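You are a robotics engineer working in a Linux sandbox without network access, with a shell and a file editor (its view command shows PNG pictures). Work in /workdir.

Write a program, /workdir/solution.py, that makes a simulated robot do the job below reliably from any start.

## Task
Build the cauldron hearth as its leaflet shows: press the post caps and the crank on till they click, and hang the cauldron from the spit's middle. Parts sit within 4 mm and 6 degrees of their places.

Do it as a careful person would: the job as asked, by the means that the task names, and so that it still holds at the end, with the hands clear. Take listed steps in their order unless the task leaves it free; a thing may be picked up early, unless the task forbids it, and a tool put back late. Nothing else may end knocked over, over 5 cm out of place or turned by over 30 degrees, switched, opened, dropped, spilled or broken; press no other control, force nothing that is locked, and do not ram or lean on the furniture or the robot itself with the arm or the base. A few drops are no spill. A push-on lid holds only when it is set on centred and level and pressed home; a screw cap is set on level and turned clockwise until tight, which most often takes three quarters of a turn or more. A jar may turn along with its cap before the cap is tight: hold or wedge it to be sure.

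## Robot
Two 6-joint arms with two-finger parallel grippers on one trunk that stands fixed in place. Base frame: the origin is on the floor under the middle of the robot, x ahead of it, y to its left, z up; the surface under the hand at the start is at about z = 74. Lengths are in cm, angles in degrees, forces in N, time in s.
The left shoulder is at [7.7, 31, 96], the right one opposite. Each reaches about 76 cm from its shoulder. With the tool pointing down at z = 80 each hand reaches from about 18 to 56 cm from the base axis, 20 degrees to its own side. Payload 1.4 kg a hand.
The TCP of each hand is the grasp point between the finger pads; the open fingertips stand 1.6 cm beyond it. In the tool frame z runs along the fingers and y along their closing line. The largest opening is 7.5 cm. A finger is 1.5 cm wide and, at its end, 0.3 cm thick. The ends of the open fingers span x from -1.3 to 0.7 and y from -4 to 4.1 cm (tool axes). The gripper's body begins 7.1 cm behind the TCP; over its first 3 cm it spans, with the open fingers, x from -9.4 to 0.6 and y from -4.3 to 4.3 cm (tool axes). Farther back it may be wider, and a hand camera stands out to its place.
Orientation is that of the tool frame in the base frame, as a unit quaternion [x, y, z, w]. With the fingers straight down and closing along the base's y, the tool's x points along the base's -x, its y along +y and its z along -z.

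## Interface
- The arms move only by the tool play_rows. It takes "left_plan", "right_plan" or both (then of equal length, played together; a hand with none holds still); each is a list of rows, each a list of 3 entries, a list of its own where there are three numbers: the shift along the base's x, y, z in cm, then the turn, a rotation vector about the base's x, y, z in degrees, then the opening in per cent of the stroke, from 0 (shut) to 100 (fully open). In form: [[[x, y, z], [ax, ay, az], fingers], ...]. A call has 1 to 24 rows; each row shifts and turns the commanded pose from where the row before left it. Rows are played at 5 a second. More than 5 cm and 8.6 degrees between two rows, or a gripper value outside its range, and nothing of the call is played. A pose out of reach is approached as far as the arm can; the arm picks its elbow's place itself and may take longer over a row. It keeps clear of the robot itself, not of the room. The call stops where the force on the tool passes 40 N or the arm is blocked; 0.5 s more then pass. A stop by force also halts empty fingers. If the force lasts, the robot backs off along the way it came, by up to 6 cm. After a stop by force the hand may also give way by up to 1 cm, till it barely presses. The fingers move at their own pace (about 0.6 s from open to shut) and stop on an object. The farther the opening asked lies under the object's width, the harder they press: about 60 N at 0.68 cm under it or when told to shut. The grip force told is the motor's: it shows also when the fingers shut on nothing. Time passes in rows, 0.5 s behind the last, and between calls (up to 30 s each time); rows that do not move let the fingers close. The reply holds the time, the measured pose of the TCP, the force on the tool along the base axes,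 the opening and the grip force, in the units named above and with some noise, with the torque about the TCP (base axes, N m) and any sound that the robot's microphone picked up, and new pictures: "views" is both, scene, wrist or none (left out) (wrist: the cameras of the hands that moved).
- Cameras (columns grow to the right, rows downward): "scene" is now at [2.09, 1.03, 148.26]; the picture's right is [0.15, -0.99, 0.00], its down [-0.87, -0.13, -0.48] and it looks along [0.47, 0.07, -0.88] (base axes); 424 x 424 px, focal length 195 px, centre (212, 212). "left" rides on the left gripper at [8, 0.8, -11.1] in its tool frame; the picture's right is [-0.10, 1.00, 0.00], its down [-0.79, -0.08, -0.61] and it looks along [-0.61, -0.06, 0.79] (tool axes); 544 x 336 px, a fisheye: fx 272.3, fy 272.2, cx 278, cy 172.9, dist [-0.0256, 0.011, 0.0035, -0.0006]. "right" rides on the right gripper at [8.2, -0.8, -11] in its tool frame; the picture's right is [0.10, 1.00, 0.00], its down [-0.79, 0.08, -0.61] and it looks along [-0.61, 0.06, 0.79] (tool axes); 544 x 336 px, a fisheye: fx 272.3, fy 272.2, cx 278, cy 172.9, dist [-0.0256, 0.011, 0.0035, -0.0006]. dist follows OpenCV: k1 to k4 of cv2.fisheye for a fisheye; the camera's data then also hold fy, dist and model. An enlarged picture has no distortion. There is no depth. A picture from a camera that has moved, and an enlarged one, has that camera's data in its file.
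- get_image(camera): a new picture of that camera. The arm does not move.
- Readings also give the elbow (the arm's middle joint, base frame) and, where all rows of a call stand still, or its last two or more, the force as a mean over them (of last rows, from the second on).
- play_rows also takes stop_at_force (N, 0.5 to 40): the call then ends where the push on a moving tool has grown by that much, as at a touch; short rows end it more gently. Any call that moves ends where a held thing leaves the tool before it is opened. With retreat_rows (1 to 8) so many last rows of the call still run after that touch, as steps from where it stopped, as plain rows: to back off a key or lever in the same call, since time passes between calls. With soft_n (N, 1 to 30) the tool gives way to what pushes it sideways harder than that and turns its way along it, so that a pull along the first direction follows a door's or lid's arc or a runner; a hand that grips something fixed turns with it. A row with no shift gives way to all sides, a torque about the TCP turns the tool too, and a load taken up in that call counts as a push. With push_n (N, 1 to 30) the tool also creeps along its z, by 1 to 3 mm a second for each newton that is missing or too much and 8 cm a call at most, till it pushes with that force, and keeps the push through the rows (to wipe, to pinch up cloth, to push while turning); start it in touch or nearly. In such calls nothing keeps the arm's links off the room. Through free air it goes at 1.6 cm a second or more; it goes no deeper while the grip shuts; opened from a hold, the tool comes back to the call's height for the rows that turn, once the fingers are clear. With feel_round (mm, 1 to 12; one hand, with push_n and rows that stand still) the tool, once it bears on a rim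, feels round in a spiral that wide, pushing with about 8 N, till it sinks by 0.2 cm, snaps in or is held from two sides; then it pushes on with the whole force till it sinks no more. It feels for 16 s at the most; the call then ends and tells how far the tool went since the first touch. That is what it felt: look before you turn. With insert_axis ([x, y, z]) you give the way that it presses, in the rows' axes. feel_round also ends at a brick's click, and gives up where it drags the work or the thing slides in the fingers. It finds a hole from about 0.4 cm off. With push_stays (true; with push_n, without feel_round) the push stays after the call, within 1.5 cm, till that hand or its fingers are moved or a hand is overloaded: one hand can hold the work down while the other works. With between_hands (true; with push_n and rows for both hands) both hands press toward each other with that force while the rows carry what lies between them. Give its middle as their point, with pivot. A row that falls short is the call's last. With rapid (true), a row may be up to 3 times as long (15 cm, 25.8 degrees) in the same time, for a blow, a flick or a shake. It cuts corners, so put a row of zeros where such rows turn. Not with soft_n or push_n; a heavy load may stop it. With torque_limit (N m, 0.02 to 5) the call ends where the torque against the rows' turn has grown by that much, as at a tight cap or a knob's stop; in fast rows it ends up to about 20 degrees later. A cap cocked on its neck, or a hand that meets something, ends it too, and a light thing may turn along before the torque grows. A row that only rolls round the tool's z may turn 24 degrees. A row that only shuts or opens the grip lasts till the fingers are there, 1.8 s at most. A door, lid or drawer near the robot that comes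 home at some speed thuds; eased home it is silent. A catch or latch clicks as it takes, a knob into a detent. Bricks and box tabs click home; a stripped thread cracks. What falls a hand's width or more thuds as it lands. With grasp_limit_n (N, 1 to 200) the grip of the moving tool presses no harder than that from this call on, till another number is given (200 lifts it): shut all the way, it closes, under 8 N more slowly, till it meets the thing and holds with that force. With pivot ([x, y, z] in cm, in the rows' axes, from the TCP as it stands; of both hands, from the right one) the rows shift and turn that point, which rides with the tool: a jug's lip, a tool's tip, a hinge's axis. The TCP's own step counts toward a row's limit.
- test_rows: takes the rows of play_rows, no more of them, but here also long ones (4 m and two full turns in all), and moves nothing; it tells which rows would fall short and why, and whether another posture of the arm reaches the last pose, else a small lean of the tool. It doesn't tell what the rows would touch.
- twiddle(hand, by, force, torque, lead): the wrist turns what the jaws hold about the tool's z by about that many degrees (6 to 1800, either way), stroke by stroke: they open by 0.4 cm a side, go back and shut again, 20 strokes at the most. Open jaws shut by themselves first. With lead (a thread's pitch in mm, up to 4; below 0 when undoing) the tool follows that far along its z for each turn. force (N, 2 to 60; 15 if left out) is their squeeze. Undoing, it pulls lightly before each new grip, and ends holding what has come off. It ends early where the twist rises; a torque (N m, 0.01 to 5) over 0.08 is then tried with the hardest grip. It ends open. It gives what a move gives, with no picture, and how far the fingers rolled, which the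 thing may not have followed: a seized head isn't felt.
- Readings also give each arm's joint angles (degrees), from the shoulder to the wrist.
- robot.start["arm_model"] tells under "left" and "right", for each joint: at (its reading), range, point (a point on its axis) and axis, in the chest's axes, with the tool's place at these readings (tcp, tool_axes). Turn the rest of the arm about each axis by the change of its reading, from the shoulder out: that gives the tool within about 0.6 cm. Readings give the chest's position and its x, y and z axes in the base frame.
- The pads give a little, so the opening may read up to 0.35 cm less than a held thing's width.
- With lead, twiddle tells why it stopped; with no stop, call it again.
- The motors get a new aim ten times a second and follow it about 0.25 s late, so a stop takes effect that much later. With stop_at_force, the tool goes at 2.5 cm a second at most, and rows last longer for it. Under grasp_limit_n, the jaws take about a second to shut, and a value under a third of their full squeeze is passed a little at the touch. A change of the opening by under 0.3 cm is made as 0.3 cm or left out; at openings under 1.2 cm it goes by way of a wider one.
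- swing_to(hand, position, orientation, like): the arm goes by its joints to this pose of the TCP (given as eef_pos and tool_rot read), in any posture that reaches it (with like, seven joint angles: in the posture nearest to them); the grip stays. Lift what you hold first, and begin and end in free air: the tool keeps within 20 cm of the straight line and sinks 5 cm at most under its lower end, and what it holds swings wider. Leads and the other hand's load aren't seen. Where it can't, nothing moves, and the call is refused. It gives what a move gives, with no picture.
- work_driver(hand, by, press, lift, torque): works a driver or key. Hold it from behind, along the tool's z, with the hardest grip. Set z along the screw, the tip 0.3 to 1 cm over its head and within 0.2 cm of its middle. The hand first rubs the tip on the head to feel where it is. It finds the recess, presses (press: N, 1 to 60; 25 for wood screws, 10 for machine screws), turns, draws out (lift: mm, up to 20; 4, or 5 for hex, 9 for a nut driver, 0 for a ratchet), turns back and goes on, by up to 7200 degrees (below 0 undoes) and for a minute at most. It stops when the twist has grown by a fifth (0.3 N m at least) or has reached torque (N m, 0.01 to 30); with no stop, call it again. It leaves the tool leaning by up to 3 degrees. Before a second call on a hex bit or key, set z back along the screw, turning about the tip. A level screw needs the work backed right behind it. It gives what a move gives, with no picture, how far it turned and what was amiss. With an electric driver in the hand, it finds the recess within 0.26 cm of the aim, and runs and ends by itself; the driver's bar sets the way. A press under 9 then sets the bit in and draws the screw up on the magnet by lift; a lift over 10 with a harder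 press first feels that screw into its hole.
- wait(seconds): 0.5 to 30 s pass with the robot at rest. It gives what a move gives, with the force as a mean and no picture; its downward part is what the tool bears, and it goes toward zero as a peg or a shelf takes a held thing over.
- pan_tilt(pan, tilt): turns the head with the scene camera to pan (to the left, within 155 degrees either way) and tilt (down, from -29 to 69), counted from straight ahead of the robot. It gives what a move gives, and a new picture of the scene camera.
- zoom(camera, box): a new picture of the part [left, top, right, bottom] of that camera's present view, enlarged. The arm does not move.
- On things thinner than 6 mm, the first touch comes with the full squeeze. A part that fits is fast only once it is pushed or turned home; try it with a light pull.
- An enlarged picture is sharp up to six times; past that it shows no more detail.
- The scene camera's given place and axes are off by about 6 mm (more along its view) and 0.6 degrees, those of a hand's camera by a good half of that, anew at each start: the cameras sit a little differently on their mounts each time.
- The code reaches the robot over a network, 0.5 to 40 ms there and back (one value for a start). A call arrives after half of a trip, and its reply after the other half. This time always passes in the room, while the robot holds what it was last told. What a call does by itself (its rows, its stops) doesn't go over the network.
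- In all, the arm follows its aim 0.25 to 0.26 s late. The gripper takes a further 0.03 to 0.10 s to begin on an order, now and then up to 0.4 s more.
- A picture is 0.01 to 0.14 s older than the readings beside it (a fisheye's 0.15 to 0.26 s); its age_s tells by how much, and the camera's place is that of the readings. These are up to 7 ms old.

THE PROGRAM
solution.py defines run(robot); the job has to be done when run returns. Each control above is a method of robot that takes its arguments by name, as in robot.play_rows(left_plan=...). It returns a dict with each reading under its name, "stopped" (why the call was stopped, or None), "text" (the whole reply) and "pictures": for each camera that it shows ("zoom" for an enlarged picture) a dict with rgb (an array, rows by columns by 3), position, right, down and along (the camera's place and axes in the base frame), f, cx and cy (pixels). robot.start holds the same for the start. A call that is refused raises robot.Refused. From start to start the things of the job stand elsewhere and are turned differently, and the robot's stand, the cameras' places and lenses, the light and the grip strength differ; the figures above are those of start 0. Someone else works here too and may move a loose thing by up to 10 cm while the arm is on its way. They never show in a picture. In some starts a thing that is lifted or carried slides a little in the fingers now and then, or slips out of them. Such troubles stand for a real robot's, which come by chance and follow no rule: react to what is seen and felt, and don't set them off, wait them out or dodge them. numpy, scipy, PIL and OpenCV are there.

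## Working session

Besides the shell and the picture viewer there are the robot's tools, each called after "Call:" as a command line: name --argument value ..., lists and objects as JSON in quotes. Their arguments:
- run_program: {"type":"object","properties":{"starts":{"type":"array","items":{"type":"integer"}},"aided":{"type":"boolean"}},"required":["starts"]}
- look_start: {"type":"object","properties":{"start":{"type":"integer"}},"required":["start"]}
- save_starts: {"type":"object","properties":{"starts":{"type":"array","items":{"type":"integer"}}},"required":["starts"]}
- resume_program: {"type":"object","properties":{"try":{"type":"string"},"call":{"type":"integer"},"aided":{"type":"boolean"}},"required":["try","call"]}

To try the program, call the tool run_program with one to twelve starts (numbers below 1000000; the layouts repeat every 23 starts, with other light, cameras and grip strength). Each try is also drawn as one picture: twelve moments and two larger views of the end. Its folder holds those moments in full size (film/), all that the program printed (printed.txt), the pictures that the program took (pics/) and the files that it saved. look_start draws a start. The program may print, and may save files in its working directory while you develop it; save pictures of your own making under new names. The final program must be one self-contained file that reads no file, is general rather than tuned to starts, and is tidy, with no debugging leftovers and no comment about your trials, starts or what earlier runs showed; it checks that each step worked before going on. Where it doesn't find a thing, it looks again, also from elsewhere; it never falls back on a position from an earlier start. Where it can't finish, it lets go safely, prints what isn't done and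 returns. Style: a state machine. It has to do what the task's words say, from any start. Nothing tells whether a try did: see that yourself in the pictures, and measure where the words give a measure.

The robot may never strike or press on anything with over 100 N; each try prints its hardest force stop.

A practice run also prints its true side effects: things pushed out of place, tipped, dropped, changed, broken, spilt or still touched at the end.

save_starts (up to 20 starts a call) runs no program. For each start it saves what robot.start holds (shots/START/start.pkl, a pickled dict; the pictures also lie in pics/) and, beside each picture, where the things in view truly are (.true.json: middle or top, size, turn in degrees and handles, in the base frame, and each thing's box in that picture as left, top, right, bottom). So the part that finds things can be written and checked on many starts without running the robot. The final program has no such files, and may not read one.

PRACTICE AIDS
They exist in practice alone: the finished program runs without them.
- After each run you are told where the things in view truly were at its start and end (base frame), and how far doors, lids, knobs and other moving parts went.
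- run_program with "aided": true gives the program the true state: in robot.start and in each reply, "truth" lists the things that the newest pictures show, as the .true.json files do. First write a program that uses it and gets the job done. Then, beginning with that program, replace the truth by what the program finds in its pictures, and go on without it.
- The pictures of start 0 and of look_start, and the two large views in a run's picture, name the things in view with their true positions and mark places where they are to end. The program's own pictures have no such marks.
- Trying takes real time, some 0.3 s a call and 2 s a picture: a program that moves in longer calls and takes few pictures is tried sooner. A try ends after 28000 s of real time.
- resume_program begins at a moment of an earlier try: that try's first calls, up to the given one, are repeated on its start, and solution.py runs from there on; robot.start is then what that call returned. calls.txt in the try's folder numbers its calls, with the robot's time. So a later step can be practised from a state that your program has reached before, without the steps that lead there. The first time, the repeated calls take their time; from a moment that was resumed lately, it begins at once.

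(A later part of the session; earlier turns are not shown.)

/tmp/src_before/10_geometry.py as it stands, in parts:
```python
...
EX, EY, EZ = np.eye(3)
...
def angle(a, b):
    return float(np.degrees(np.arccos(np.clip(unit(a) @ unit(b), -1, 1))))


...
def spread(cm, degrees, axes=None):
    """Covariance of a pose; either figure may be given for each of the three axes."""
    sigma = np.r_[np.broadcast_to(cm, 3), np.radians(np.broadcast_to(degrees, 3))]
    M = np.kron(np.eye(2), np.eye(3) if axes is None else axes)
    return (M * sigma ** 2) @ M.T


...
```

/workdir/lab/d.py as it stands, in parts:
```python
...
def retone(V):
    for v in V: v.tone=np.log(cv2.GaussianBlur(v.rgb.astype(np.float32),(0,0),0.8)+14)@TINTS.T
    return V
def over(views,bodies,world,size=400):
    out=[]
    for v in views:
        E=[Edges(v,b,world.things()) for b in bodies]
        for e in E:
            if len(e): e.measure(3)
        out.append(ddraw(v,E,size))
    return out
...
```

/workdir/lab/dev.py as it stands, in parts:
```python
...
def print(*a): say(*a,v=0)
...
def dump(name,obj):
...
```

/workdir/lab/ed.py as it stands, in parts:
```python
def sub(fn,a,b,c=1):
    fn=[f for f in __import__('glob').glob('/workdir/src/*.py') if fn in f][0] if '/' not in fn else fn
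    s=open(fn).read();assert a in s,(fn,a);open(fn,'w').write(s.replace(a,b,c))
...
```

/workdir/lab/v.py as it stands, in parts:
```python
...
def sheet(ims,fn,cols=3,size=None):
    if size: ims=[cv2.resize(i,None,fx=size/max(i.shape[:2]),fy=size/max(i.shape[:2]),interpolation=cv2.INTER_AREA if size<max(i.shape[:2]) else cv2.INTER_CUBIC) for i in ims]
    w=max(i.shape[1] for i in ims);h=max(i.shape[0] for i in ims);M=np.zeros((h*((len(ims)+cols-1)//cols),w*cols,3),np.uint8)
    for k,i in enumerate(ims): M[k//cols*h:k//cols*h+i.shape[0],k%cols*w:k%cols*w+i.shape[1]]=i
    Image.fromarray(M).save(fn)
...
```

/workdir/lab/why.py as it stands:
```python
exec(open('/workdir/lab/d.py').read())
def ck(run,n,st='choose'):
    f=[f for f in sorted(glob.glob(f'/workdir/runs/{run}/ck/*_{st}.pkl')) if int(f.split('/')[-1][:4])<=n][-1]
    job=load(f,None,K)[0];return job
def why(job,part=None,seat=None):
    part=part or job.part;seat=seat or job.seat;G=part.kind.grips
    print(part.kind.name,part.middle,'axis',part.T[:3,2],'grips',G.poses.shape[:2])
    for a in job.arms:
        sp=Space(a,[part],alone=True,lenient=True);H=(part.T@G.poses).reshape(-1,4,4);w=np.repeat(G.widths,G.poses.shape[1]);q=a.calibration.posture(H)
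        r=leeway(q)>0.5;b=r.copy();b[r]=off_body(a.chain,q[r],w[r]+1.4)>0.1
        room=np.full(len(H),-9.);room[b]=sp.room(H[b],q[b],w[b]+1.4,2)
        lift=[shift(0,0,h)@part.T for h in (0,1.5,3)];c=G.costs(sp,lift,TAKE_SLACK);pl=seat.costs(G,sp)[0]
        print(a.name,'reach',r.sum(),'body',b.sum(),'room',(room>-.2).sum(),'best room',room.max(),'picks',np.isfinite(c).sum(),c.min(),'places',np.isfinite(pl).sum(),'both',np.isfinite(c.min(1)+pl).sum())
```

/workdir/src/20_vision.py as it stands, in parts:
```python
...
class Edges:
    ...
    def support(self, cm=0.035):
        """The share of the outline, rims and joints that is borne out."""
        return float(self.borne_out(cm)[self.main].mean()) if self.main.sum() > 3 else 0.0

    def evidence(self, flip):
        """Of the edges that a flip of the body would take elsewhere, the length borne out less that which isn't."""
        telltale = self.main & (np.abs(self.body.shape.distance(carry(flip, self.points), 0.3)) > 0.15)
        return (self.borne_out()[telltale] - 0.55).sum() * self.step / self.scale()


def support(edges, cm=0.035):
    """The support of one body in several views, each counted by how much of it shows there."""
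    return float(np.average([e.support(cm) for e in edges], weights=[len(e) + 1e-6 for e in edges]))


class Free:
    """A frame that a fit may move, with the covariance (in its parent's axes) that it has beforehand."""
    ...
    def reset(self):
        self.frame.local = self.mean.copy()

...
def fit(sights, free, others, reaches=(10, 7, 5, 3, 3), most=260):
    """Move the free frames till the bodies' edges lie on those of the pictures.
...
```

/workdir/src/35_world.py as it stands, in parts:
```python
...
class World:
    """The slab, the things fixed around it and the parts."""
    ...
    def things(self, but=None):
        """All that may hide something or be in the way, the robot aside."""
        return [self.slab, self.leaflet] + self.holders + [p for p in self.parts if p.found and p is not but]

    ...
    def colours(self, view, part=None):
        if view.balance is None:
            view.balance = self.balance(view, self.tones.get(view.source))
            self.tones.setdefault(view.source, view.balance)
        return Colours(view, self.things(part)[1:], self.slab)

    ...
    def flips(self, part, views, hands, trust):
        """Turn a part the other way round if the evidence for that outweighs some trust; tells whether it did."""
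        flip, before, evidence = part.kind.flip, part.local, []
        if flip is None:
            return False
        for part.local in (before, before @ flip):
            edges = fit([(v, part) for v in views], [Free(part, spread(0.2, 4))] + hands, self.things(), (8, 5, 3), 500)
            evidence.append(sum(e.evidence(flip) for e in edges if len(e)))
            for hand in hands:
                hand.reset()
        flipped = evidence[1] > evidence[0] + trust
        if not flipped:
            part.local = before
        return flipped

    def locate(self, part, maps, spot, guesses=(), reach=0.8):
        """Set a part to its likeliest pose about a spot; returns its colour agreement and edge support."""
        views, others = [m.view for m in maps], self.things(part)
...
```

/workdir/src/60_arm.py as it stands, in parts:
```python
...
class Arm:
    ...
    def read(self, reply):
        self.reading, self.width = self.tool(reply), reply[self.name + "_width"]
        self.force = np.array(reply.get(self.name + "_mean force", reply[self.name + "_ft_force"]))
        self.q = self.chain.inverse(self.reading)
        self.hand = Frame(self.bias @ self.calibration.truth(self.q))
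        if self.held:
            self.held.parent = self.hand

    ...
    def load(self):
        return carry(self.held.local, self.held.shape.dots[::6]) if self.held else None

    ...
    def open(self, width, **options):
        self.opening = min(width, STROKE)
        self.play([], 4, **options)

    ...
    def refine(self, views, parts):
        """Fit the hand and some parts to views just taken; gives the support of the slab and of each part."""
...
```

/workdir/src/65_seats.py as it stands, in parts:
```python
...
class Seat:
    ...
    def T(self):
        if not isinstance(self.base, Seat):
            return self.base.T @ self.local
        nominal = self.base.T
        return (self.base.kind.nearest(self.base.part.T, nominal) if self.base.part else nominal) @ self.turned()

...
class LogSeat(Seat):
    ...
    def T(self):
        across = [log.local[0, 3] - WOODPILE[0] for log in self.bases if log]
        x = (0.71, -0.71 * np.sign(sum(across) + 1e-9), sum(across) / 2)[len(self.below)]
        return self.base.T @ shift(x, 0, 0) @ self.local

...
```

```bash
cd /workdir; cat src/65_seats.py src/70_search.py; cat lab/dev.py; cat lab/ed.py
```

```text
# ---------------------------------------------------------------- where the parts belong

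FIRM_PUSH, HARDEST_PUSH = 17, 28


class Seat:
    """A part's place in the model.

    The part comes in along way (in its own axes). Its tip meets the opening when it has depth left to go;
    it is carried there from stand_off short of its place and pushed in with push newtons. turns are the
    angles about its own z at which it may be put on, each with its drawback. lows are the sides that may
    lead when it has to enter leaning. The seat yields by give before it resists. play is how far the part can
    shift (cm) and turn (degrees) in its place."""

    def __init__(self, kind, base, local, depth, stand_off, way=-EZ, tip=(0, 0, 0), push=3.0, clicks=False,
                 turns=((0, 0.0),), lows=(), give=0.0, play=((0.1, 0.1, 0.03), (0.5, 0.5, 1))):
        self.kind, self.base, self.local, self.part = kind, base, local, None
        self.turns, self.turn, self.lows = turns, 0, np.reshape(lows, (-1, 3))
        self.depth, self.stand_off, self.push, self.clicks = depth, stand_off, push, clicks
        self.entry = depth - min(0.45, 0.55 * depth)
        self.local_way, self.tip = np.array(way, float), np.array(tip, float)
        self.give, self.play, self.clicked = give, play, False
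        self.setbacks = self.presses = self.swings = 0

    @property
    def bases(self):
        """The parts that it rests on."""
        return [self.base.part] if isinstance(self.base, Seat) else []

    @property
    def T(self):
        if not isinstance(self.base, Seat):
            return self.base.T @ self.local
        nominal = self.base.T
        return (self.base.kind.nearest(self.base.part.T, nominal) if self.base.part else nominal) @ self.turned()

    def turned(self):
        return self.local @ pose(turn(EZ, self.turn))

    @property
    def way(self):
        return self.T[:3, :3] @ self.local_way

    def short(self, distance):
        return shift(-distance * self.way) @ self.T

    def course(self):
        """The part's poses from its place outward."""
        return [self.short(d) for d in (0, self.depth, self.stand_off)]

    def watch(self):
        T = self.course()[-2]
        return carry(T, self.tip), self.way, T

    def miss(self, part):
        """How far (cm) a part's tip lies short of its place and beside it, and by how many degrees it is turned."""
        T = self.kind.nearest(part.T, self.T)
        off = carry(self.T, self.tip) - carry(T, self.tip)
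        return off @ self.way, np.linalg.norm(np.cross(off, self.way)), gap(T, self.T)[1]

    def has_entered(self, part):
        short, beside, _ = self.miss(part)
        return short < self.entry and beside < 0.35 and abs(part.T[:3, 2] @ self.T[:3, 2]) > 0.98

    def holds(self, part, slack=0.3):
        short, beside, turned = self.miss(part)
        return np.hypot(max(short, 0), beside) < slack and turned < 17 * slack

    def guesses(self, part):
        """The poses that a part may have come to once it was let go here."""
        return [part.T, self.kind.nearest(self.T, part.T)]

    def rest(self, part):
        """Keep the estimate of a seated part within the play that it has there."""
        T, (cm, degrees) = self.kind.nearest(self.T, part.T), self.play
        axes, limit = self.T[:3, :3], np.array([cm, np.radians(degrees)])
        part.T = nudge(T, (np.clip(twist(part.T, T).reshape(2, 3) @ axes, -limit, limit) @ axes.T).ravel())
        part.doubt = spread(np.minimum(cm, 0.3), np.minimum(degrees, 5), part.parent.T[:3, :3].T @ axes)

    def costs(self, grips, space):
        """For each grip the least that speaks against it here, and the turn and the twin that go with that."""
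        costs = []
        for self.turn, drawback in self.turns:
            costs.append(grips.costs(space, self.course(), LEAVE_SLACK, self.watch()) + drawback)
            if self.clicks:
                q = space.arm.calibration.posture(self.T @ grips.poses)
                strain = np.nan_to_num(FIRM_PUSH / space.arm.chain.strength(q, self.T[:3, 3], self.way))
                costs[-1] += 30 * np.maximum(strain - 0.7, 0) ** 2
        best = np.hstack(costs).argmin(1)
        return np.hstack(costs).min(1), np.array(self.turns)[best // costs[0].shape[1], 0], best % costs[0].shape[1]


class LogSeat(Seat):
    """A log may roll between the pins; the second goes beside the first, the third on both."""

    def __init__(self, kind, slab, below):
        z, depth = (1.91, 0.5) if len(below) == 2 else (0.7, 1.9)
        super().__init__(kind, slab, pose(ALONG_Y, (*WOODPILE, z)), depth, 5.5 - z, way=EY, push=1.0,
                         play=((1.5, 0.05, 1.0), (1, 20, 1)))
        self.below = below

    @property
    def bases(self):
        return [seat.part for seat in self.below]

    @property
    def T(self):
        across = [log.local[0, 3] - WOODPILE[0] for log in self.bases if log]
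        x = (0.71, -0.71 * np.sign(sum(across) + 1e-9), sum(across) / 2)[len(self.below)]
        return self.base.T @ shift(x, 0, 0) @ self.local

    def guesses(self, part):
        return super().guesses(part) if self.below else [self.base.T @ shift(x, 0, 0) @ self.local for x in (0.7, 0, -0.7)]

    def holds(self, part, slack=0.3):
        x, y, z = np.abs(part.local[:3, 3] - carry(inverse(self.base.T), self.T[:3, 3]))
        roll, skew = (0.1, 0) if self.below else (1.4, 15)
        return x < slack + roll and y < 0.75 * slack and z < slack and self.miss(part)[2] < 17 * slack + skew


class SpitSeat(Seat):
    """The spit lies in the forks as the posts happen to lean."""

    def __init__(self, kind, slab, posts):
        super().__init__(kind, slab, pose(ALONG_Y, (RECESS[0], 0, SPIT_HEIGHT)), 1.4, 4.0, way=EY,
                         play=((0.05, 0.03, 0.3), (0.2, 0.4, 1)))
        self.posts = posts

    @property
    def bases(self):
        return [seat.part for seat in self.posts]

    @property
    def T(self):
        nominal = self.base.T @ self.local
        if not all(self.bases):
            return nominal
        left, right = (carry(post.T, (0, 0, SPIT_HEIGHT + HOLE_DEPTH)) for post in self.bases)
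        return pose(turn_onto(nominal[:3, 2], left - right) @ nominal[:3, :3], (left + right) / 2)


class CrankSeat(Seat):
    """The right hand puts the crank on, turned as it suits, while the left holds the spit by its knob."""

    def costs(self, grips, space):
        cost, turns, twins = super().costs(grips, space)
        return cost + (np.inf if space.arm.side > 0 else 0), turns, twins

    def guesses(self, part):
        return [part.T @ pose(R) for R in spins(15)]

    def holds(self, part, slack=0.3):
        """Whether it is on, whichever way it points."""
        short, beside, _ = self.miss(part)
        return np.hypot(max(short, 0), beside) < slack and angle(part.T[:3, 2], self.way) < 17 * slack

    def arc(self, part, share):
        """The crank's poses while it is turned for a share of the way till it hangs down."""
        R = self.T[:3, :3].T @ part.T[:3, :3]
        degrees = np.degrees(np.arctan2(R[1, 0], R[0, 0]))
        return [self.T @ pose(turn(EZ, degrees * (1 - k))) for k in np.linspace(0, share, 7)]


class HookSeat(Seat):
    """The cauldron, held by its hook, is let down beside the spit and drawn up to it."""

    # From the seat outward: the x and z of the spit's axis in the cauldron's frame.
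    COURSE = ((-0.2, 8.25), (0.3, 7.95), (0.9, 7.6), (2.2, 7.6), (4.4, 7.6), (4.4, 4.5), (4.4, -2.0))

    @property
    def T(self):
        """Halfway between the spit's middle and the hearth's, as the spit has play along its axis."""
        T = super().T
        return T @ shift(0, carry(inverse(T), self.base.T[:3, 3])[1] / 2, 0)

    def course(self):
        return [self.T @ shift(-x, 0, HOOK_HEIGHT - z) for x, z in self.COURSE]

    def watch(self):
        return carry(self.T, self.tip), self.way, self.course()[2]


def make_seats(world):
    """The seats in the order of the leaflet's steps."""
    kinds, slab = world.kinds, world.slab

    def on_slab(name, place, z, depth, stand_off, R=np.eye(3), **more):
        return Seat(kinds[name], slab, pose(R, (*place, z)), depth, stand_off, **more)

    def on_spit(sort, name, z, depth, **more):
        return sort(kinds[name], spit, pose(turn(EZ, 90), (0, 0, z)), depth, depth + 2.5, way=EZ, **more)

    logs = []
    for _ in range(3):
        logs.append(LogSeat(kinds["log"], slab, logs[:]))
    corners, rim = rectangle(0.54, 0.72, 0), circle(0.3, 0, 8)
    posts = [on_slab("post", socket, -HOLE_DEPTH, HOLE_DEPTH, 5.0, lows=corners,
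                     play=((0.03, 0.03, 0.02), (0.3, 0.2, 1))) for socket in SOCKETS]
    spit = SpitSeat(kinds["spit"], slab, posts)
    gear = dict(tip=(0, 0, 0.39), push=1.5, give=0.9, play=((0.04, 0.04, 0.3), (2, 2, 1)))
    hook = inverse(pose(ALONG_Y)) @ pose(turn(EZ, 180), (0, 0, -HOOK_HEIGHT))
    return [on_slab("flame", RECESS, -RECESS_DEPTH, RECESS_DEPTH, 4.5),
            on_slab("ring", RECESS, 0, 2.0 - RECESS_DEPTH, 5.5),
            *logs,
            on_slab("toadstool", TOADSTOOL_HOLE, -HOLE_DEPTH, HOLE_DEPTH, 4.5, lows=rim),
            on_slab("pumpkin", PUMPKIN_HOLE, -HOLE_DEPTH, HOLE_DEPTH, 4.5, lows=rim),
            *posts, spit,
            *[Seat(kinds["cap"], post, shift(0, 0, POST_LENGTH - CAP_DEPTH), CAP_DEPTH, 3.5, clicks=True)
              for post in posts],
            on_spit(Seat, "big gear", -9.23, 2.76, **gear),
            on_spit(Seat, "little gear", -10.03, 1.96, **gear),
            on_spit(CrankSeat, "crank", -10.45, 1.15, push=2.5, clicks=True, play=((0.03, 0.03, 0.1), (0.5, 0.5, 5)),
                    turns=[(a, abs(a) / 45) for a in (0, 45, -45, 90, -90, 135, -135)]),
            HookSeat(kinds["cauldron"], spit, hook, 1.0, 4.0, tip=(0, 0, HOOK_HEIGHT), turns=((0, 0.0), (180, 40.0)))]
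# ---------------------------------------------------------------- finding the parts

class Finder:
    """Finds the slab and the parts with the head's camera, and makes sure of each with a hand's."""

    def __init__(self, robot, world, arms):
        self.robot, self.world, self.arms = robot, world, arms
        self.head = self.camera = None
        self.surveyed = False

    def overview(self):
        """The table as the head sees it, put together from six enlarged pictures."""
        for arm in self.arms:
            arm.park()
        if self.head is None:
            self.head = self.robot.pan_tilt(pan=0, tilt=58)["pictures"]["scene"]
            self.camera = Frame(camera_pose(self.head))
        x, y, z = carry(inverse(camera_pose(self.head)), (46, 6, SLAB_TOP))
        side = np.shape(self.head["rgb"])[0] // 4
        middle = np.array([self.head["cx"], self.head["cy"]]) + self.head["f"] * np.array([x, y]) / z
        left, top = (int(v) for v in np.clip(middle - (1.5 * side, side), 0, (side, 2 * side)))
        tiles = [[self.robot.zoom(camera="scene", box=[u, v, u + side, v + side])["pictures"]["zoom"]
                  for u in range(left, left + 3 * side, side)] for v in (top, top + side)]
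        picture = dict(tiles[0][0], rgb=np.vstack([np.hstack([tile["rgb"] for tile in row]) for row in tiles]))
        return View("scene", picture, self.camera, [s for arm in self.arms for s in arm.screens(1.0)])

    def survey(self):
        """Find the slab and the leaflet, and have a first guess at each loose part."""
        view = self.overview()
        if not self.world.find_slab(view):
            return False
        self.world.colours(view)
        self.world.find_leaflet(view)
        for part in self.world.parts:
            if not part.found:
                guesses = self.guesses(part, view)
                if guesses and guesses[0][0] > 1.2:
                    part.T, part.found = guesses[0][1], True
        return True

    def guesses(self, part, view):
        """Poses at which one view may show a part, with their worth; the best first."""
        colours, guesses = self.world.colours(view, part), []
        for spot in self.world.spots(part, colours)[:5]:
            agreement, edge_support = self.world.locate(part, [colours], spot)
            if agreement > 0.1 and edge_support > 0.3:
                guesses.append((agreement + 2 * edge_support, part.T))
                if agreement > 0.5 and edge_support > 0.7:
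                    break
        return sorted(guesses, key=lambda g: -g[0])

    def peer(self, point, radius, distance, part, before=()):
        """A view of a point from a free hand, from another side than the views before it."""
        best = (np.inf, None, None)
        for arm in self.arms:
            if not arm.held:
                T, eyes, cost = arm.viewpoints(point, distance + np.array([0, 4, 9, 15]), 2.0, [part])
                rays = unit(eyes - point)
                cost += ((np.degrees(np.arcsin(rays[:, 2])) - 52) / 20) ** 2 + 4 * (rays[:, 2] < 0.45)
                for view in before:
                    alike = rays @ unit(view.camera.T[:3, 3] - point)
                    cost += 8 * np.maximum(alike - 0.5, 0) + 10 * (alike > 0.95) + 5 * (view.source != arm.name)
                cost += np.linalg.norm(point[:2] - arm.chain.foot[:2]) / 15
                best = min(best, (cost.min(), arm, T[cost.argmin()]), key=lambda b: b[0])
        _, arm, T = best
        if arm is None:
            raise Setback("no hand can look there")
        if not arm.other.held:
            arm.other.park()
        arm.travel(T)
        return arm.look(point, radius)

    def inspect(self, part):
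        """Look at the place of a part from two or three sides and settle how it lies; tells whether it is there."""
        spot, radius = part.middle, part.shape.radius
        views = [self.peer(spot, radius + 2.5, 17 + radius, part)]
        for _ in range(2):
            views.append(self.peer(spot, radius + 2.5, 17 + radius, part, views))
            agreement, edge_support = self.world.locate(part, [self.world.colours(v, part) for v in views], spot, [part.T])
            if agreement < 0.1 or edge_support > 0.68:
                break
        part.found = part.sure = edge_support > 0.35 and agreement + 2 * edge_support > 1.2
        return part.found

    def confirm(self, seat, part, slack, arm=None):
        """Whether a part is seen to sit in its seat: by a hand that is there already, or from one side or another."""
        views, radius = [], part.shape.radius + 1.5
        for _ in range(3):
            if arm and not views:
                views.append(arm.look(part.middle, radius))
            else:
                views.append(self.peer(part.middle, radius, 13.5 + radius, part, views))
                part.doubt = part.doubt + spread(0.1, 1.5)
            arm = next(arm for arm in self.arms if arm.name == views[-1].source)
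            if arm.measure(views[-1:], [part] + seat.bases, seat.guesses(part)) and seat.holds(part, slack):
                return True
        return False

    def sweep(self):
        """Views of the whole table from the hands, beginning with what the head can't see."""
        points = carry(self.world.slab.T, [(x, y, BOARD_Z) for x in (12, -1, -14) for y in range(-40, 41, 16)])
        around = points[:, None] + circle(4, 1.0, 8)
        unseen = self.overview().hidden(around.reshape(-1, 3), self.world.things()).reshape(len(points), -1).sum(1)
        for point in points[np.argsort(-unseen, kind="stable")]:
            views = []
            for _ in range(2):
                views.append(self.peer(point, 12, 27, None, views))
                yield views[-1]

    def find(self, part):
        """Make sure of a part's pose, wherever it has got to; tells whether that worked."""
        if part.found and self.inspect(part):
            return True
        tried = []
        for view in chain([self.overview()], self.sweep()):
            for worth, part.T in self.guesses(part, view)[:3]:
                if worth > 1.1 and all(np.linalg.norm(part.middle - p) > 1.5 for p in tried):
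                    tried.append(part.middle)
                    part.found = True
                    if self.inspect(part):
                        return True
        return False




# ================= development wrapper (not part of the final program)
import pickle,time,os,traceback,sys
from PIL import Image
np.set_printoptions(precision=2,suppress=True,linewidth=190)
NAME={'flame':'flame light','ring':'fire ring','toadstool':'little toadstool','pumpkin':'little pumpkin','cap':'post cap','cauldron':'hook cauldron','log':'fire log','post':'forked post','spit':'spit bar','big gear':'big spit gear','little gear':'little spit gear','crank':'spit crank'}
class D: n=0;arm=None;truth={};log=[];job=None;pics=0;verbose=1;t0=time.time();state='';ctx='';maps=0
def say(*a,v=1):
    line=' '.join(' '.join(('%.2f'%x if isinstance(x,float) else str(x)) for x in a).replace('[ ','[').replace(' ]',']').split())
    open('full.txt','a').write('%d %s\n'%(D.n,line))
    if v<=D.verbose: __import__('builtins').print(D.n,line)
def print(*a): say(*a,v=0)
class Proxy:
    def __init__(s,r): s._r=r;s.start=r.start;s.Refused=r.Refused
    def __getattr__(s,name):
        def f(**kw):
            r=getattr(s._r,name)(**kw);D.n+=1
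            if 'truth' in r: D.truth=r['truth']
            if name=='play_rows':
                extra=[l for l in r['text'].split('\n') if not l.startswith(('left_','right_','chest','head','time','truth','stops so far')) and 'joints allow' not in l]
                if extra: say('  >',' | '.join(extra)[:260],v=2)
            return r
        return f
def true_of(part):
    t=[t for t in D.truth if t['name']==NAME[part.kind.name]]
    return min(t,key=lambda t:np.linalg.norm(t['centre']-part.middle)) if t else None
def vs_truth(part):
    t=true_of(part)
    if not t: return ''
    w=D.job.world;tilt=angle(part.T[:3,2],EZ)
    e=part.middle+D.off-t['centre'];a=D.job.arm if part.parent is not w.slab else D.arm;r=part.middle-(a.hand.T@a.calibration.mount)[:3,3] if a else EZ
    return 'e %s tilt %.1f/%s ray %.1f%%'%(e,tilt,t['tilt'],100*(e@r)/(r@r))
D.off=np.zeros(3)
def draw(view,edges,size=400):
    k=size/max(view.rgb.shape[:2]);im=cv2.resize((255*(view.rgb/255.)**.8).astype(np.uint8),None,fx=k,fy=k,interpolation=cv2.INTER_AREA)
    for e in edges:
        if e.view is view and len(e):
            good=np.abs(e.miss())<1.5 if hasattr(e,'found') else np.ones(len(e),bool)
            for p,g in zip(e.pixels[::2],good[::2]): cv2.circle(im,tuple(np.round(((p+.5)*k-.5)*16).astype(int)),12,(0,255,255) if g else (255,0,255),-1,cv2.LINE_AA,4)
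    cv2.putText(im,'%d %s'%(D.n,D.state),(4,14),0,.45,(255,255,0));return im
def snap(views,bodies):
    os.makedirs('dbg',exist_ok=True)
    for i,v in enumerate(views):
        E=[Edges(v,b,D.job.world.things()) for b in bodies]
        for e in E:
            if len(e): e.measure(3)
        Image.fromarray(draw(v,E)).save('dbg/%04d_%d.jpg'%(D.n,i),quality=88)
def wrap(cls,name):
    def deco(f):
        old=getattr(cls,name);setattr(cls,name,lambda s,*a,**k:f(old,s,*a,**k))
    return deco
@wrap(Arm,'refine')
def _(old,s,views,parts,*a,**k):
    os.makedirs('see',exist_ok=True);V=[]
    for m in views: v=View.__new__(View);v.__dict__=dict(m.__dict__,tone=None);v.__dict__.pop('light',0);V.append(v)
    if D.truth: dump('see/%04d.pkl'%D.n,(s,V,parts,true_of(parts[0]),D.off,D.state))
    D.arm=s;h,l=s.hand.T.copy(),[p.local.copy() for p in parts];r=old(s,views,parts,*a,**k);snap(views,[s.world.slab]+parts)
    x=twist(parts[0].local,l[0]);j=D.job
    say('  see',parts[0].kind.name,np.array(r),'h %.2f'%gap(s.hand.T,h)[0],'p %.2f %.1f'%gap(parts[0].local,l[0]),vs_truth(parts[0]),v=2);return r
@wrap(Arm,'read')
def _(old,s,r):
    old(s,r);j=D.job
    D.log.append((D.n,s.name,D.state,s.q,s.command,s.force,np.array(r[s.name+'_torque']),s.width))
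    if j and D.state=='press' and s is not j.arm: say('   other',twist(s.hand.T,j.anchor)[:3],'F',s.force.round(1),v=3)
    if j and j.part is not None and s.held is j.part and D.state in('insert','push','press','swing','release','hang'):
        T=j.part.kind.nearest(j.seat.T,j.part.T);x=twist(j.part.T@shift(j.seat.tip),T@shift(j.seat.tip))
        say('   at',x[:3],np.degrees(x[3:]).round(1),'F',s.force.round(1),'w',s.width,v=3)
@wrap(Calibration,'learn')
def _(old,s,q,c,cov):
    x=twist(c,s.truth(q)@s.mount);old(s,q,c,cov);say('  cal',q.round(),x[:3],np.degrees(x[3:]),v=3)
def dump(name,obj):
    class P(pickle.Pickler):
        def persistent_id(s,o):
            if isinstance(o,Proxy) or getattr(o,'__name__','')=='f': return ('robot',)
            if isinstance(o,Kind): return ('kind',o.name)
            for k in D.job.world.kinds.values():
                if o is k.shape: return ('shape',k.name)
            if isinstance(o,type) and o.__name__ in globals() and globals()[o.__name__] is o and o.__module__==Frame.__module__: return ('class',o.__name__)
    with open(name,'wb') as f: P(f).dump(obj)
def load(name,robot,K):
    class U(pickle.Unpickler):
        def persistent_load(s,i): return robot if i[0]=='robot' else K[i[1]] if i[0]=='kind' else K[i[1]].shape if i[0]=='shape' else globals()[i[1]]
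    return U(open(name,'rb')).load()
@wrap(Finder,'inspect')
def _(old,s,part):
    D.keep=[];r=old(s,part);say('inspect',part.kind.name,r,np.array(D.last),part.middle.round(1),vs_truth(part),v=2);return r
@wrap(World,'locate')
def _(old,s,part,maps,spot,*a,**k):
    r=D.last=old(s,part,maps,spot,*a,**k)
    if len(maps)>1:
        snap([m.view for m in maps],[part]);os.makedirs('loc',exist_ok=True);V=[]
        for m in maps: v=View.__new__(View);v.__dict__=dict(m.view.__dict__,tone=None);v.__dict__.pop('light',0);V.append(v)
        dump('loc/%04d.pkl'%D.n,(s,part,V,spot,true_of(part),D.off))
    else: say('  guess',part.kind.name,np.array(r),part.middle.round(1),v=3)
    return r
@wrap(Seat,'miss')
def _(old,s,part):
    D.miss=old(s,part)
    if D.state=='check': say('  miss',np.array(D.miss),v=2)
    return D.miss
_plan=plan_pick
def plan_pick(arms,part,seat,*more):
    r=_plan(arms,part,seat,*more)
    if r: a,k,t=r;G=part.kind.grips;say('plan',part.kind.name,a.name,'w',G.widths[k],'pad',carry(G.poses[k,0],(0,0,.9)).round(1),'z',(part.T@G.poses[k,t])[:3,2].round(1),'off',G.stand_offs[k],v=2)
    return r
def run(robot):
    px=Proxy(robot);D.verbose=CFG.get('v',1)
    if CFG.get('resume'):
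        job,name,D.n,D.off=load(CFG['resume'],px,make_kinds());job.__dict__.pop('recover',0);job.__dict__.pop('report',0);job.__dict__.pop('give_up',0);state=getattr(job,CFG.get('state',name))
        fresh=make_seats(job.world)
        for a,b in zip(job.seats,fresh):
            b.part,b.turn,b.clicked=a.part,a.turn,a.clicked
            if a.part: a.part.seat=b
            if job.seat is a: job.seat=b
        job.seats=fresh
        for b in fresh:
            if b.part: b.rest(b.part)
        for k,v in dict(anchor=None,tries=0).items(): job.__dict__.setdefault(k,v)
        job.finder.surveyed=True
        for a in job.arms: a.__dict__.setdefault('grip',None);a.__dict__.setdefault('contact',np.zeros(3))
        job.world.__dict__.setdefault('clicked',False)
    else: job=Job(px);state=job.survey
    D.job=job;os.makedirs('ck',exist_ok=True)
    if 'only' in CFG: job.seats=[s for i,s in enumerate(job.seats) if i in CFG['only']]
    if 'prep' in CFG: state=CFG['prep'](job,state) or state
    def traced(state):
        def f():
            D.state=state.__name__;t=time.time()
            if D.state in CFG.get('stop',()): return None
            if D.state in('choose','inspect','carry','insert','hang','push','recover'): dump('ck/%04d_%s.pkl'%(D.n,D.state),(job,D.state,D.n,D.off))
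            nxt=state()
            if D.state=='survey' and D.truth:
                t0=[t for t in D.truth if t['name']=='spit crank']
                if t0: D.off=np.r_[np.array(t0[0]['centre'][:2])+(1.1,21)-job.world.slab.T[:2,3],0]
            if D.state=='check' and job.part.seat:
                t=true_of(job.part);say('placed',job.part.kind.name,'miss',np.array(D.miss),'true off',(np.array(t['centre'])-D.off-carry(job.seat.T,job.part.shape.centre)).round(1) if t else '','%ds'%(time.time()-D.t0),v=2)
            else: say('-',D.state,'%.0fs'%(time.time()-t),v=2)
            return traced(nxt) if nxt else None
        return f
    job.recover=traced(job.recover)
    job.give_up=traced(job.give_up)
    try: job.run(traced(state))
    except Exception: print(traceback.format_exc()[-1200:])
    pickle.dump(D.log,open('log.pkl','wb'));say('end','%ds'%(time.time()-D.t0))
def sub(fn,a,b,c=1):
    fn=[f for f in __import__('glob').glob('/workdir/src/*.py') if fn in f][0] if '/' not in fn else fn
    s=open(fn).read();assert a in s,(fn,a);open(fn,'w').write(s.replace(a,b,c))
def cut(fn,a,b,new):
    fn=[f for f in __import__('glob').glob('/workdir/src/*.py') if fn in f][0] if '/' not in fn else fn
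    s=open(fn).read();i=s.index(a);j=s.index(b,i) if b else len(s);open(fn,'w').write(s[:i]+new+s[j:])
```

```bash
cd /workdir; cat > /tmp/e.py <<'EOF'
exec(open('/workdir/lab/ed.py').read())
sub('60_arm','''            part.local = before
        return part.sure and not (not part.seat and self.world.flips(part, views[-1:], [], 1.5))
''','''            part.local = before
        elif not part.seat:
            return not self.world.flips(part, views[-1:], [], 0.6)
        return part.sure
''')
EOF
python3 /tmp/e.py; cat lab/loc.py; ls /tmp/*.py | head -50; cat lab/d.py
```

```text
exec(open('/workdir/lab/d.py').read())
import sys,time
ims=[]
for f in sorted(glob.glob(f'/workdir/runs/{sys.argv[1]}/loc/*.pkl')):
  w,part,V,spot,t,off=load(f,None,K)
  if part.kind.name not in sys.argv[2:]: continue
  part.shape=part.kind.shape;retone(V);t0=time.time();maps=[w.colours(v,part) for v in V];r=w.locate(part,maps,spot)
  print(f[-21:-4],part.kind.name,np.array(r),'tilt',angle(part.T[:3,2],EZ),t and t['tilt'],t and part.middle+off-t['centre'],'%.0fs'%(time.time()-t0))
  if r[1]<.7: ims+=over(V,[part],w,300)
if ims: sheet(ims[:12],'/tmp/o.png',6)
/tmp/a.py
/tmp/b.py
/tmp/e.py
/tmp/e1.py
/tmp/s.py
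/tmp/t.py
/tmp/t1.py
/tmp/t2.py
/tmp/t3.py
/tmp/t4.py
/tmp/t5.py
/tmp/t6.py
/tmp/t7.py
/tmp/t8.py
/tmp/t9.py
exec(open('/workdir/lab/v.py').read())
import os;os.chdir('/tmp')
_src=open('/workdir/lab/dev.py').read()
exec(_src[:_src.index('def wrap(')].replace('def draw(','def ddraw(').replace('(draw(v,E))','(ddraw(v,E))'))
exec(_src[_src.index('def load(name'):_src.index("@wrap(Finder,'inspect')")])
K=make_kinds()
def retone(V):
    for v in V: v.tone=np.log(cv2.GaussianBlur(v.rgb.astype(np.float32),(0,0),0.8)+14)@TINTS.T
    return V
def over(views,bodies,world,size=400):
    out=[]
    for v in views:
        E=[Edges(v,b,world.things()) for b in bodies]
        for e in E:
            if len(e): e.measure(3)
        out.append(ddraw(v,E,size))
    return out
import json
def mosaic(run,first=0):
    F=sorted(glob.glob(run+'/pics/*zoom.png'),key=lambda f:int(f.split('/')[-1].split('_')[0]))[first:first+6]
    c=json.load(open(F[0][:-3]+'json'));I=[np.array(Image.open(f).convert('RGB')) for f in F]
    c['rgb']=np.vstack([np.hstack(I[:3]),np.hstack(I[3:])]);return View('scene',c,Frame(camera_pose(c)))
def truth0(layout): return json.load(open(f'/workdir/shots/{layout}/pics/000_scene.true.json'))['things']
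def pic(run,call):
    Z=[int(l.split()[0]) for l in open(run+'/calls.txt') if l.strip().endswith('zoom')]
    f=sorted(glob.glob(run+'/pics/*zoom.png'),key=lambda f:int(f.split('/')[-1].split('_')[0]))[Z.index(call)]
    c=json.load(open(f[:-3]+'json'));c['rgb']=np.array(Image.open(f).convert('RGB'));return c
def hview(run,call,arm):
    v=View(arm.name,pic(run,call),Frame(arm.calibration.mount,arm.hand),arm.screens(0.1)+arm.other.screens(0.4));v.doubt=arm.calibration.doubt(arm.q);return v
def see(run,n):
    arm,V,parts,t,off,st=load('/workdir/runs/%s/see/%04d.pkl'%(run,n),None,K);return arm,retone(V),parts,t,off
```

```bash
cd /workdir; (python3 lab/loc.py 033_start51 cauldron cap post > /tmp/l1.txt 2>&1 &  python3 lab/loc.py 033_start70 cauldron cap post > /tmp/l2.txt 2>&1; wait); cat /tmp/l1.txt /tmp/l2.txt; grep -l find_camera /tmp/*.py
```

```text
0 _start51/loc/0068 cap [0.51 0.87] tilt 1.69 0 [0.09 0.22 0.02] 1s
0 _start51/loc/0073 cauldron [0.52 0.81] tilt 0.28 0 [0.34 0.12 -0.08] 2s
0 _start51/loc/0086 cap [0.77 0.9] tilt 0.85 0 [0.6 0.16 0. ] 1s
0 _start51/loc/0841 cauldron [0. 0.] tilt 2.08 77 [-15.21 0.34 9.85] 1s
0 _start51/loc/0852 cauldron [0.59 0.31] tilt 107.30 77 [1.18 -3.84 -1.15] 6s
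0 _start51/loc/0855 cauldron [0.59 0.47] tilt 86.77 77 [0.43 -0.25 -0.63] 10s
0 _start51/loc/0860 cauldron [0. 0.] tilt 129.09 77 [-24.08 6.98 2.79] 0s
0 _start51/loc/0896 cauldron [0.7 0.4] tilt 103.96 77 [0.18 0.17 -1.19] 6s
0 _start51/loc/0950 cauldron [-0.73 0.12] tilt 1.59 0 [-13.55 -6.1 7.92] 1s
0 _start51/loc/0962 cauldron [0.6 0.83] tilt 0.10 0 [0.18 -0.26 -0.14] 2s
0 _start70/loc/0066 cap [0.61 0.88] tilt 25.69 25 [-0.05 0.31 0.02] 1s
0 _start70/loc/0070 cauldron [0.65 0.85] tilt 0.57 0 [-0.03 0.13 -0.06] 2s
0 _start70/loc/0074 cap [0.66 0.67] tilt 156.20 25 [-0.34 -0.07 -0.88] 3s
0 _start70/loc/0421 post [0.56 0.94] tilt 89.17 90 [-0.11 0.16 -0.03] 1s
0 _start70/loc/0520 cap [0.56 0.32] tilt 179.68 0 [-0.18 0.07 -0.92] 1s
0 _start70/loc/0841 cap [0.54 0.87] tilt 90.36 90 [-0.11 -0.01 0.1] 1s
/tmp/t6.py
```

```bash
cd /workdir; cat > /tmp/c1.py <<'EOF'
exec(open('/workdir/lab/d.py').read())
ims=[]
for n in (74,520):
  w,part,V,spot,t,off=load('/workdir/runs/033_start70/loc/%04d.pkl'%n,None,K)
  part.shape=part.kind.shape;retone(V);maps=[w.colours(v,part) for v in V];r=w.locate(part,maps,spot)
  print(n,r,part.middle,t,off,len(V))
  ims+=over(V,[part],w,400)
sheet(ims,'/tmp/o.png',4)
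EOF
python3 /tmp/c1.py; cat /tmp/t6.py
```

```text
0 74 (np.float64(0.6602173115253264), np.float64(0.6699118273833199)) [37.3 30.31 74.82] {'name': 'post cap', 'centre': [38.0, 30.9, 75.7], 'size': [2.0, 2.8, 2.3], 'yaw': 130.0, 'tilt': 25, 'foot_top_z': [74.0, 77.4]} [0.37 0.51 0. ] 2
0 520 (np.float64(0.5644598443377716), np.float64(0.31888366567095694)) [34.85 14.76 75.08] {'name': 'post cap', 'centre': [35.4, 15.2, 76.0], 'size': [2.0, 2.8, 2.3], 'yaw': -87.0, 'tilt': 0, 'foot_top_z': [74.9, 77.1]} [0.37 0.51 0. ] 2
exec(open('/workdir/lab/why.py').read())
import sys,time
_s=support;L=[]
def support(e,*a): r=_s(e,*a);L.append(r);return r
for R in sorted(glob.glob('/workdir/runs/03[123]_*')):
  run=R.split('/')[-1]
  job=ck(run,9999,'inspect');w=job.world
  Z=[int(l.split()[0]) for l in open(R+'/calls.txt') if l.strip().endswith('zoom')]
  last=int(sorted(glob.glob(R+'/ck/*_inspect.pkl'))[0].split('/')[-1][:4]);out=[];seen={}
  for n in Z[6:]:
    if n>last: break
    c=pic(R,n);s=c['position'][1]
    v=View('x',c,Frame(camera_pose(c)));g=v.camera.T;L.clear();r=w.find_camera(v,True)
    out.append('%d:%d'%(100*r[0],sum(l>r[0]-.03 for l in L)))
  print(run,' '.join(out))
```

View /tmp/o.png

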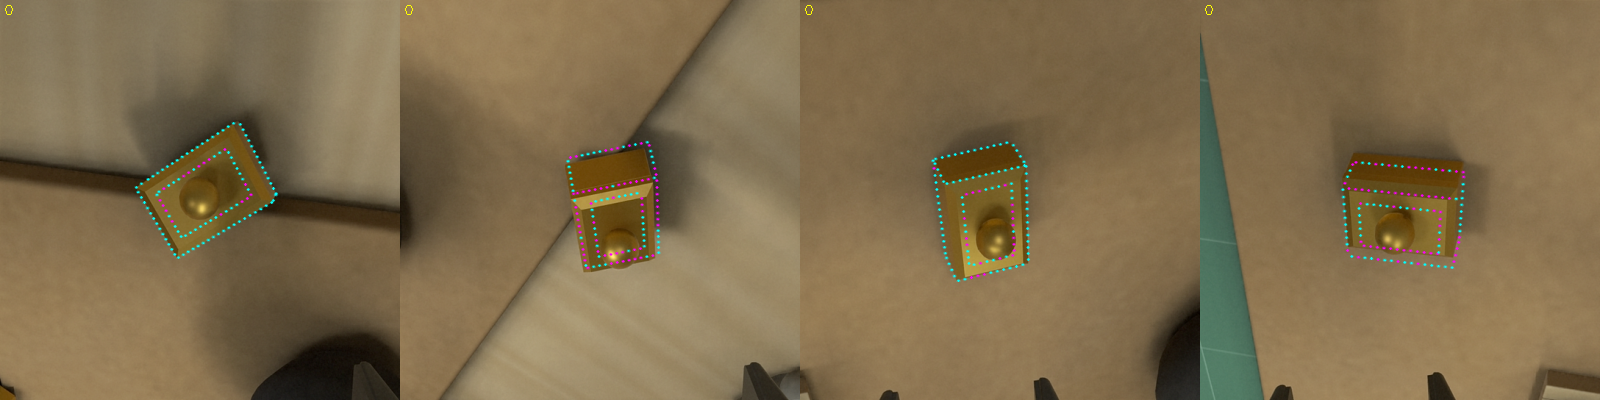

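```bash
cd /workdir; cat > /tmp/c1.py <<'EOF'
exec(open('/workdir/lab/d.py').read())
import sys
_f=World.flips
def flips(self,part,views,hands,trust):
    flip,before,ev=part.kind.flip,part.local,[]
    for part.local in (before,before@flip):
        edges=fit([(v,part) for v in views],[Free(part,spread(0.2,4))]+hands,self.things(),(8,5,3),500)
        ev.append((round(angle(part.T[:3,2],EZ)),round(support(edges),2),[round(e.evidence(flip),2) for e in edges if len(e)]))
        for h in hands: h.reset()
    part.local=before;print('   ',ev);return _f(self,part,views,hands,trust)
World.flips=flips
for f in sorted(glob.glob('/workdir/runs/03[23]_*/loc/*.pkl')):
  w,part,V,spot,t,off=load(f,None,K)
  if part.kind.name!='cap': continue
  part.shape=part.kind.shape;retone(V);maps=[w.colours(v,part) for v in V];r=w.locate(part,maps,spot)
  print(f[-24:-4],np.array(r),round(angle(part.T[:3,2],EZ)),t and t['tilt'])
EOF
python3 /tmp/c1.py | sed 's/np.float64//g'; grep -n "cap" src/30_kit.py; grep -n "flip" src/30_kit.py
```

```text
0 [(0, 0.83, [(-0.01), (-0.12)]), (180, 0.58, [(0.0), (-0.14)])]
0 032_start49/loc/0073 [0.56 0.83] 0 0
0 [(1, 0.88, [(0.3), (0.04)]), (179, 0.54, [(0.0), (-0.09)])]
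0 032_start49/loc/0081 [0.78 0.88] 1 0
0 [(3, 0.85, [(0.11), (0.12)]), (179, 0.62, [(0.0), (0.0)])]
0 032_start50/loc/0110 [0.73 0.85] 3 0
0 [(2, 0.66, [(0.07), (-0.39)]), (180, 0.67, [(0.0), (0.0)])]
0 032_start50/loc/0138 [0.72 0.3] 179 0
0 [(2, 0.89, [(0.2), (0.42)]), (174, 0.52, [(-0.16), (0.0)])]
0 032_start51/loc/0070 [0.53 0.88] 1 0
0 [(1, 0.91, [(0.48), (0.23)]), (179, 0.66, [(0.0), (0.0)])]
0 032_start51/loc/0088 [0.77 0.91] 1 0
0 [(1, 0.85, [(-0.28), (0.45)]), (180, 0.61, [(0.0), (0.0)])]
0 032_start55/loc/0065 [0.65 0.86] 1 0
0 [(2, 0.82, [(0.52), (-0.09)]), (176, 0.61, [(0.0), (0.0)])]
0 032_start55/loc/0079 [0.72 0.83] 1 0
0 [(29, 0.85, [(-0.11), (0.11)]), (151, 0.61, [(-0.7), (-0.81)])]
0 032_start56/loc/0075 [0.55 0.85] 29 29
0 [(3, 0.66, [(0.38), (-0.6)]), (179, 0.63, [(0.0), (0.0)])]
0 032_start56/loc/0092 [0.74 0.47] 179 0
0 [(2, 0.54, [(0.53), (-0.7)]), (173, 0.53, [(0.05), (0.0)])]
0 032_start56/loc/0555 [0.55 0.37] 173 0
0 [(2, 0.88, [(0.16), (0.33)]), (180, 0.66, [(0.0), (0.0)])]
0 032_start57/loc/0068 [0.64 0.87] 1 0
0 [(24, 0.87, [(0.71), (0.22)]), (157, 0.71, [(0.0), (-0.31)])]
0 032_start57/loc/0083 [0.38 0.86] 24 23
0 [(25, 0.64, [(-0.75), (-0.45)]), (155, 0.47, [(0.0), (-0.28)])]
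0 032_start70/loc/0068 [0.66 0.69] 155 25
0 [(25, 0.88, [(0.4), (0.23)]), (155, 0.67, [(0.0), (-0.41)])]
0 032_start70/loc/0077 [0.61 0.91] 25 25
0 [(2, 0.71, [(0.19), (-0.26)]), (180, 0.64, [(0.0), (0.0)])]
0 032_start75/loc/0067 [0.58 0.47] 180 0
0 [(0, 0.83, [(0.31), (-0.39)]), (179, 0.59, [(0.0), (0.0)])]
0 032_start75/loc/0079 [0.79 0.42] 179 0
0 [(2, 0.87, [(0.46), (-0.06)]), (179, 0.62, [(0.0), (0.0)])]
0 032_start75/loc/0561 [0.77 0.86] 2 0
0 [(2, 0.88, [(0.2), (0.3)]), (179, 0.63, [(0.0), (0.0)])]
0 033_start51/loc/0068 [0.51 0.87] 2 0
0 [(1, 0.91, [(0.43), (0.3)]), (180, 0.52, [(0.0), (0.0)])]
0 033_start51/loc/0086 [0.77 0.9] 1 0
0 [(0, 0.81, [(-0.51), (0.26)]), (180, 0.59, [(0.0), (0.0)])]
0 033_start55/loc/0072 [0.65 0.44] 180 0
0 [(2, 0.82, [(0.78), (0.14)]), (176, 0.61, [(0.1), (0.0)])]
0 033_start55/loc/0085 [0.77 0.84] 1 0
0 [(25, 0.89, [(0.08), (0.2)]), (155, 0.63, [(0.0), (0.0)])]
0 033_start70/loc/0066 [0.61 0.88] 26 25
0 [(24, 0.73, [(0.15), (-0.23)]), (156, 0.67, [(0.0), (0.0)])]
0 033_start70/loc/0074 [0.66 0.67] 156 25
0 [(2, 0.56, [(0.04), (-0.58)]), (180, 0.5, [(0.0), (0.0)])]
0 033_start70/loc/0520 [0.56 0.32] 180 0
0 [(90, 0.88, [(0.31), (0.28)]), (91, 0.67, [(-1.33), (-1.31)])]
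0 033_start70/loc/0841 [0.54 0.87] 90 90
0 [(1, 0.83, [(-0.05), (-0.3)]), (179, 0.45, [(0.0), (-0.31)])]
0 033_start72/loc/0076 [0.66 0.5] 179 0
0 [(1, 0.87, [(0.3), (-0.14)]), (179, 0.54, [(0.0), (0.0)])]
0 033_start72/loc/0084 [0.8 0.87] 1 0
0 [(2, 0.67, [(0.43), (0.0)]), (177, 0.64, [(0.0), (0.0)])]
0 033_start75/loc/0069 [0.59 0.85] 2 0
0 [(0, 0.74, [(0.36), (0.3)]), (179, 0.59, [(0.0), (0.0)])]
0 033_start75/loc/0081 [0.78 0.83] 0 0
0 [(0, 0.7, [(-0.04), (-0.46)]), (180, 0.59, [(0.0), (0.0)])]
0 033_start75/loc/0495 [0.47 0.41] 180 0
0 [(2, 0.88, [(0.45), (0.28)]), (179, 0.64, [(0.0), (0.0)])]
0 033_start77/loc/0065 [0.73 0.87] 1 0
0 [(2, 0.91, [(0.24), (0.42)]), (179, 0.47, [(0.0), (0.0)])]
0 033_start77/loc/0082 [0.76 0.9] 2 0
83:def cap_shape():
211:        Kind("cap", cap_shape(), "brass", half_turns,
136:    phases are the turns about z that only its finer features tell apart, and flip is a half turn of that sort."""
138:    def __init__(self, name, shape, keys, twins, rests, pinches, phases=(), flip=None):
139:        self.name, self.shape, self.keys, self.phases, self.flip = name, shape, keys.split(), phases, flip
208:             flip=end_for_end(POST_LENGTH / 2)),
210:             [p for z in (-3.6, -2.2, 2.2, 3.6) for p in across(z, 0.8, abs(z - 1.5) / 4)], flip=end_for_end(-0.5)),
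214:             + across(1.85, 0.86, 6, all_round[:6]), flip=end_for_end(0.65)),
```

```bash
cd /workdir; cat > /tmp/c2.py <<'EOF'
exec(open('/workdir/lab/d.py').read())
import sys,pickle
out=[]
def both(w,part,views,hands):
    flip,before,ev=part.kind.flip,part.local,[]
    for part.local in (before,before@flip):
        edges=fit([(v,part) for v in views],[Free(part,spread(0.2,4))]+hands,w.things(),(8,5,3),500)
        ev.append((support(edges),sum(e.evidence(flip) for e in edges if len(e))))
        for h in hands: h.reset()
    part.local=before;return ev
F=sorted(glob.glob('/workdir/runs/03[23]_*/see/*.pkl'))
k=int(sys.argv[1])
for f in F[k::2]:
  arm,V,parts,t,off,st=load(f,None,K);part=parts[0]
  if part.kind.flip is None or part.seat: continue
  if st in('insert','hang','push') and int(f[-8:-4])%3: continue
  retone(V)
  for p in arm.world.parts: p.shape=p.kind.shape
  try: b=arm.refine(V,parts)[1]
  except Exception as e: print(e);continue
  if b<.45: continue
  ev=both(arm.world,part,V[-1:],[])
  out.append((f[-24:-4],part.kind.name,st,b,ev,angle(part.T[:3,2],EZ),t and t['tilt']))
pickle.dump(out,open('/tmp/flip%d.pkl'%k,'wb'))
EOF
(python3 /tmp/c2.py 0 & python3 /tmp/c2.py 1; wait); cat > /tmp/c3.py <<'EOF'
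import pickle,numpy as np
R=pickle.load(open('/tmp/flip0.pkl','rb'))+pickle.load(open('/tmp/flip1.pkl','rb'))
for name in ('cap','post','spit','cauldron'):
    r=[x for x in R if x[1]==name]
    ds=np.array([x[4][0][0]-x[4][1][0] for x in r]);de=np.array([x[4][0][1]-x[4][1][1] for x in r])
    print(name,len(r),'ds',np.percentile(ds,[0,5,50]).round(2),'de',np.percentile(de,[0,5,50]).round(2),'c',np.percentile(de+6*ds,[0,5,50]).round(2))
    for i in np.argsort(de+6*ds)[:7]: print('   ',r[i][0],r[i][2],'%.2f ds %.2f de %.2f'%(r[i][3],ds[i],de[i]),round(r[i][5]),r[i][6])
EOF
python3 /tmp/c3.py
```

```text
cap 196 ds [-0.38 -0.23  0.27] de [-1.48 -1.29  0.39] c [-3.35 -2.69  2.2 ]
    033_start70/see/0592 hand_over 0.57 ds -0.38 de -1.06 118 62
    033_start70/see/0590 hand_over 0.59 ds -0.37 de -1.04 117 62
    033_start70/see/0830 set_down 0.65 ds -0.25 de -1.48 3 176
    033_start70/see/0810 insert 0.64 ds -0.24 de -1.37 2 176
    033_start70/see/0627 insert 0.64 ds -0.24 de -1.34 0 179
    033_start70/see/0699 insert 0.65 ds -0.24 de -1.34 0 179
    033_start70/see/0612 insert 0.65 ds -0.23 de -1.34 0 179
post 151 ds [-0.14 -0.02  0.02] de [-0.5  -0.17  0.  ] c [-1.32 -0.37  0.16]
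    032_start70/see/0630 hand_over 0.78 ds -0.14 de -0.50 66 114
    032_start70/see/0628 carry 0.77 ds -0.14 de -0.45 91 90
    032_start70/see/0622 pick 0.62 ds -0.09 de -0.45 90 90
    032_start70/see/0633 hand_over 0.83 ds -0.10 de -0.39 66 114
    032_start70/see/0620 pick 0.63 ds -0.06 de -0.41 89 90
    032_start70/see/0645 carry 0.81 ds -0.03 de -0.42 66 114
    032_start70/see/0635 hand_over 0.93 ds -0.01 de -0.41 66 114
spit 137 ds [0.03 0.11 0.24] de [1.1  2.16 5.53] c [1.28 2.72 7.42]
    033_start55/see/0440 pick 0.67 ds 0.03 de 1.10 88 91
    032_start70/see/1718 pick 0.75 ds 0.03 de 1.28 66 66
    032_start70/see/1325 pick 0.62 ds 0.07 de 1.67 86 91
    032_start70/see/1022 pick 0.63 ds 0.05 de 1.87 87 91
    032_start70/see/1698 push 0.75 ds 0.11 de 1.69 87 97
    033_start55/see/0438 pick 0.71 ds 0.06 de 2.22 88 91
    032_start70/see/1653 insert 0.69 ds 0.14 de 1.81 89 96
cauldron 147 ds [-0.07 -0.03  0.03] de [-1.2  -0.41  0.67] c [-1.6  -0.61  1.02]
    033_start51/see/0788 hand_over 0.82 ds -0.07 de -1.20 44 44
    033_start51/see/0780 pick 0.79 ds -0.05 de -1.17 0 0
    033_start51/see/0810 hang 0.85 ds -0.04 de -1.12 2 2
    033_start51/see/0803 carry 0.80 ds -0.03 de -1.09 44 45
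    033_start51/see/0807 hang 0.67 ds -0.03 de -0.74 1 3
    033_start51/see/0901 pick 0.74 ds -0.05 de -0.44 77 77
    033_start51/see/0910 carry 0.82 ds -0.03 de -0.52 78 78
```

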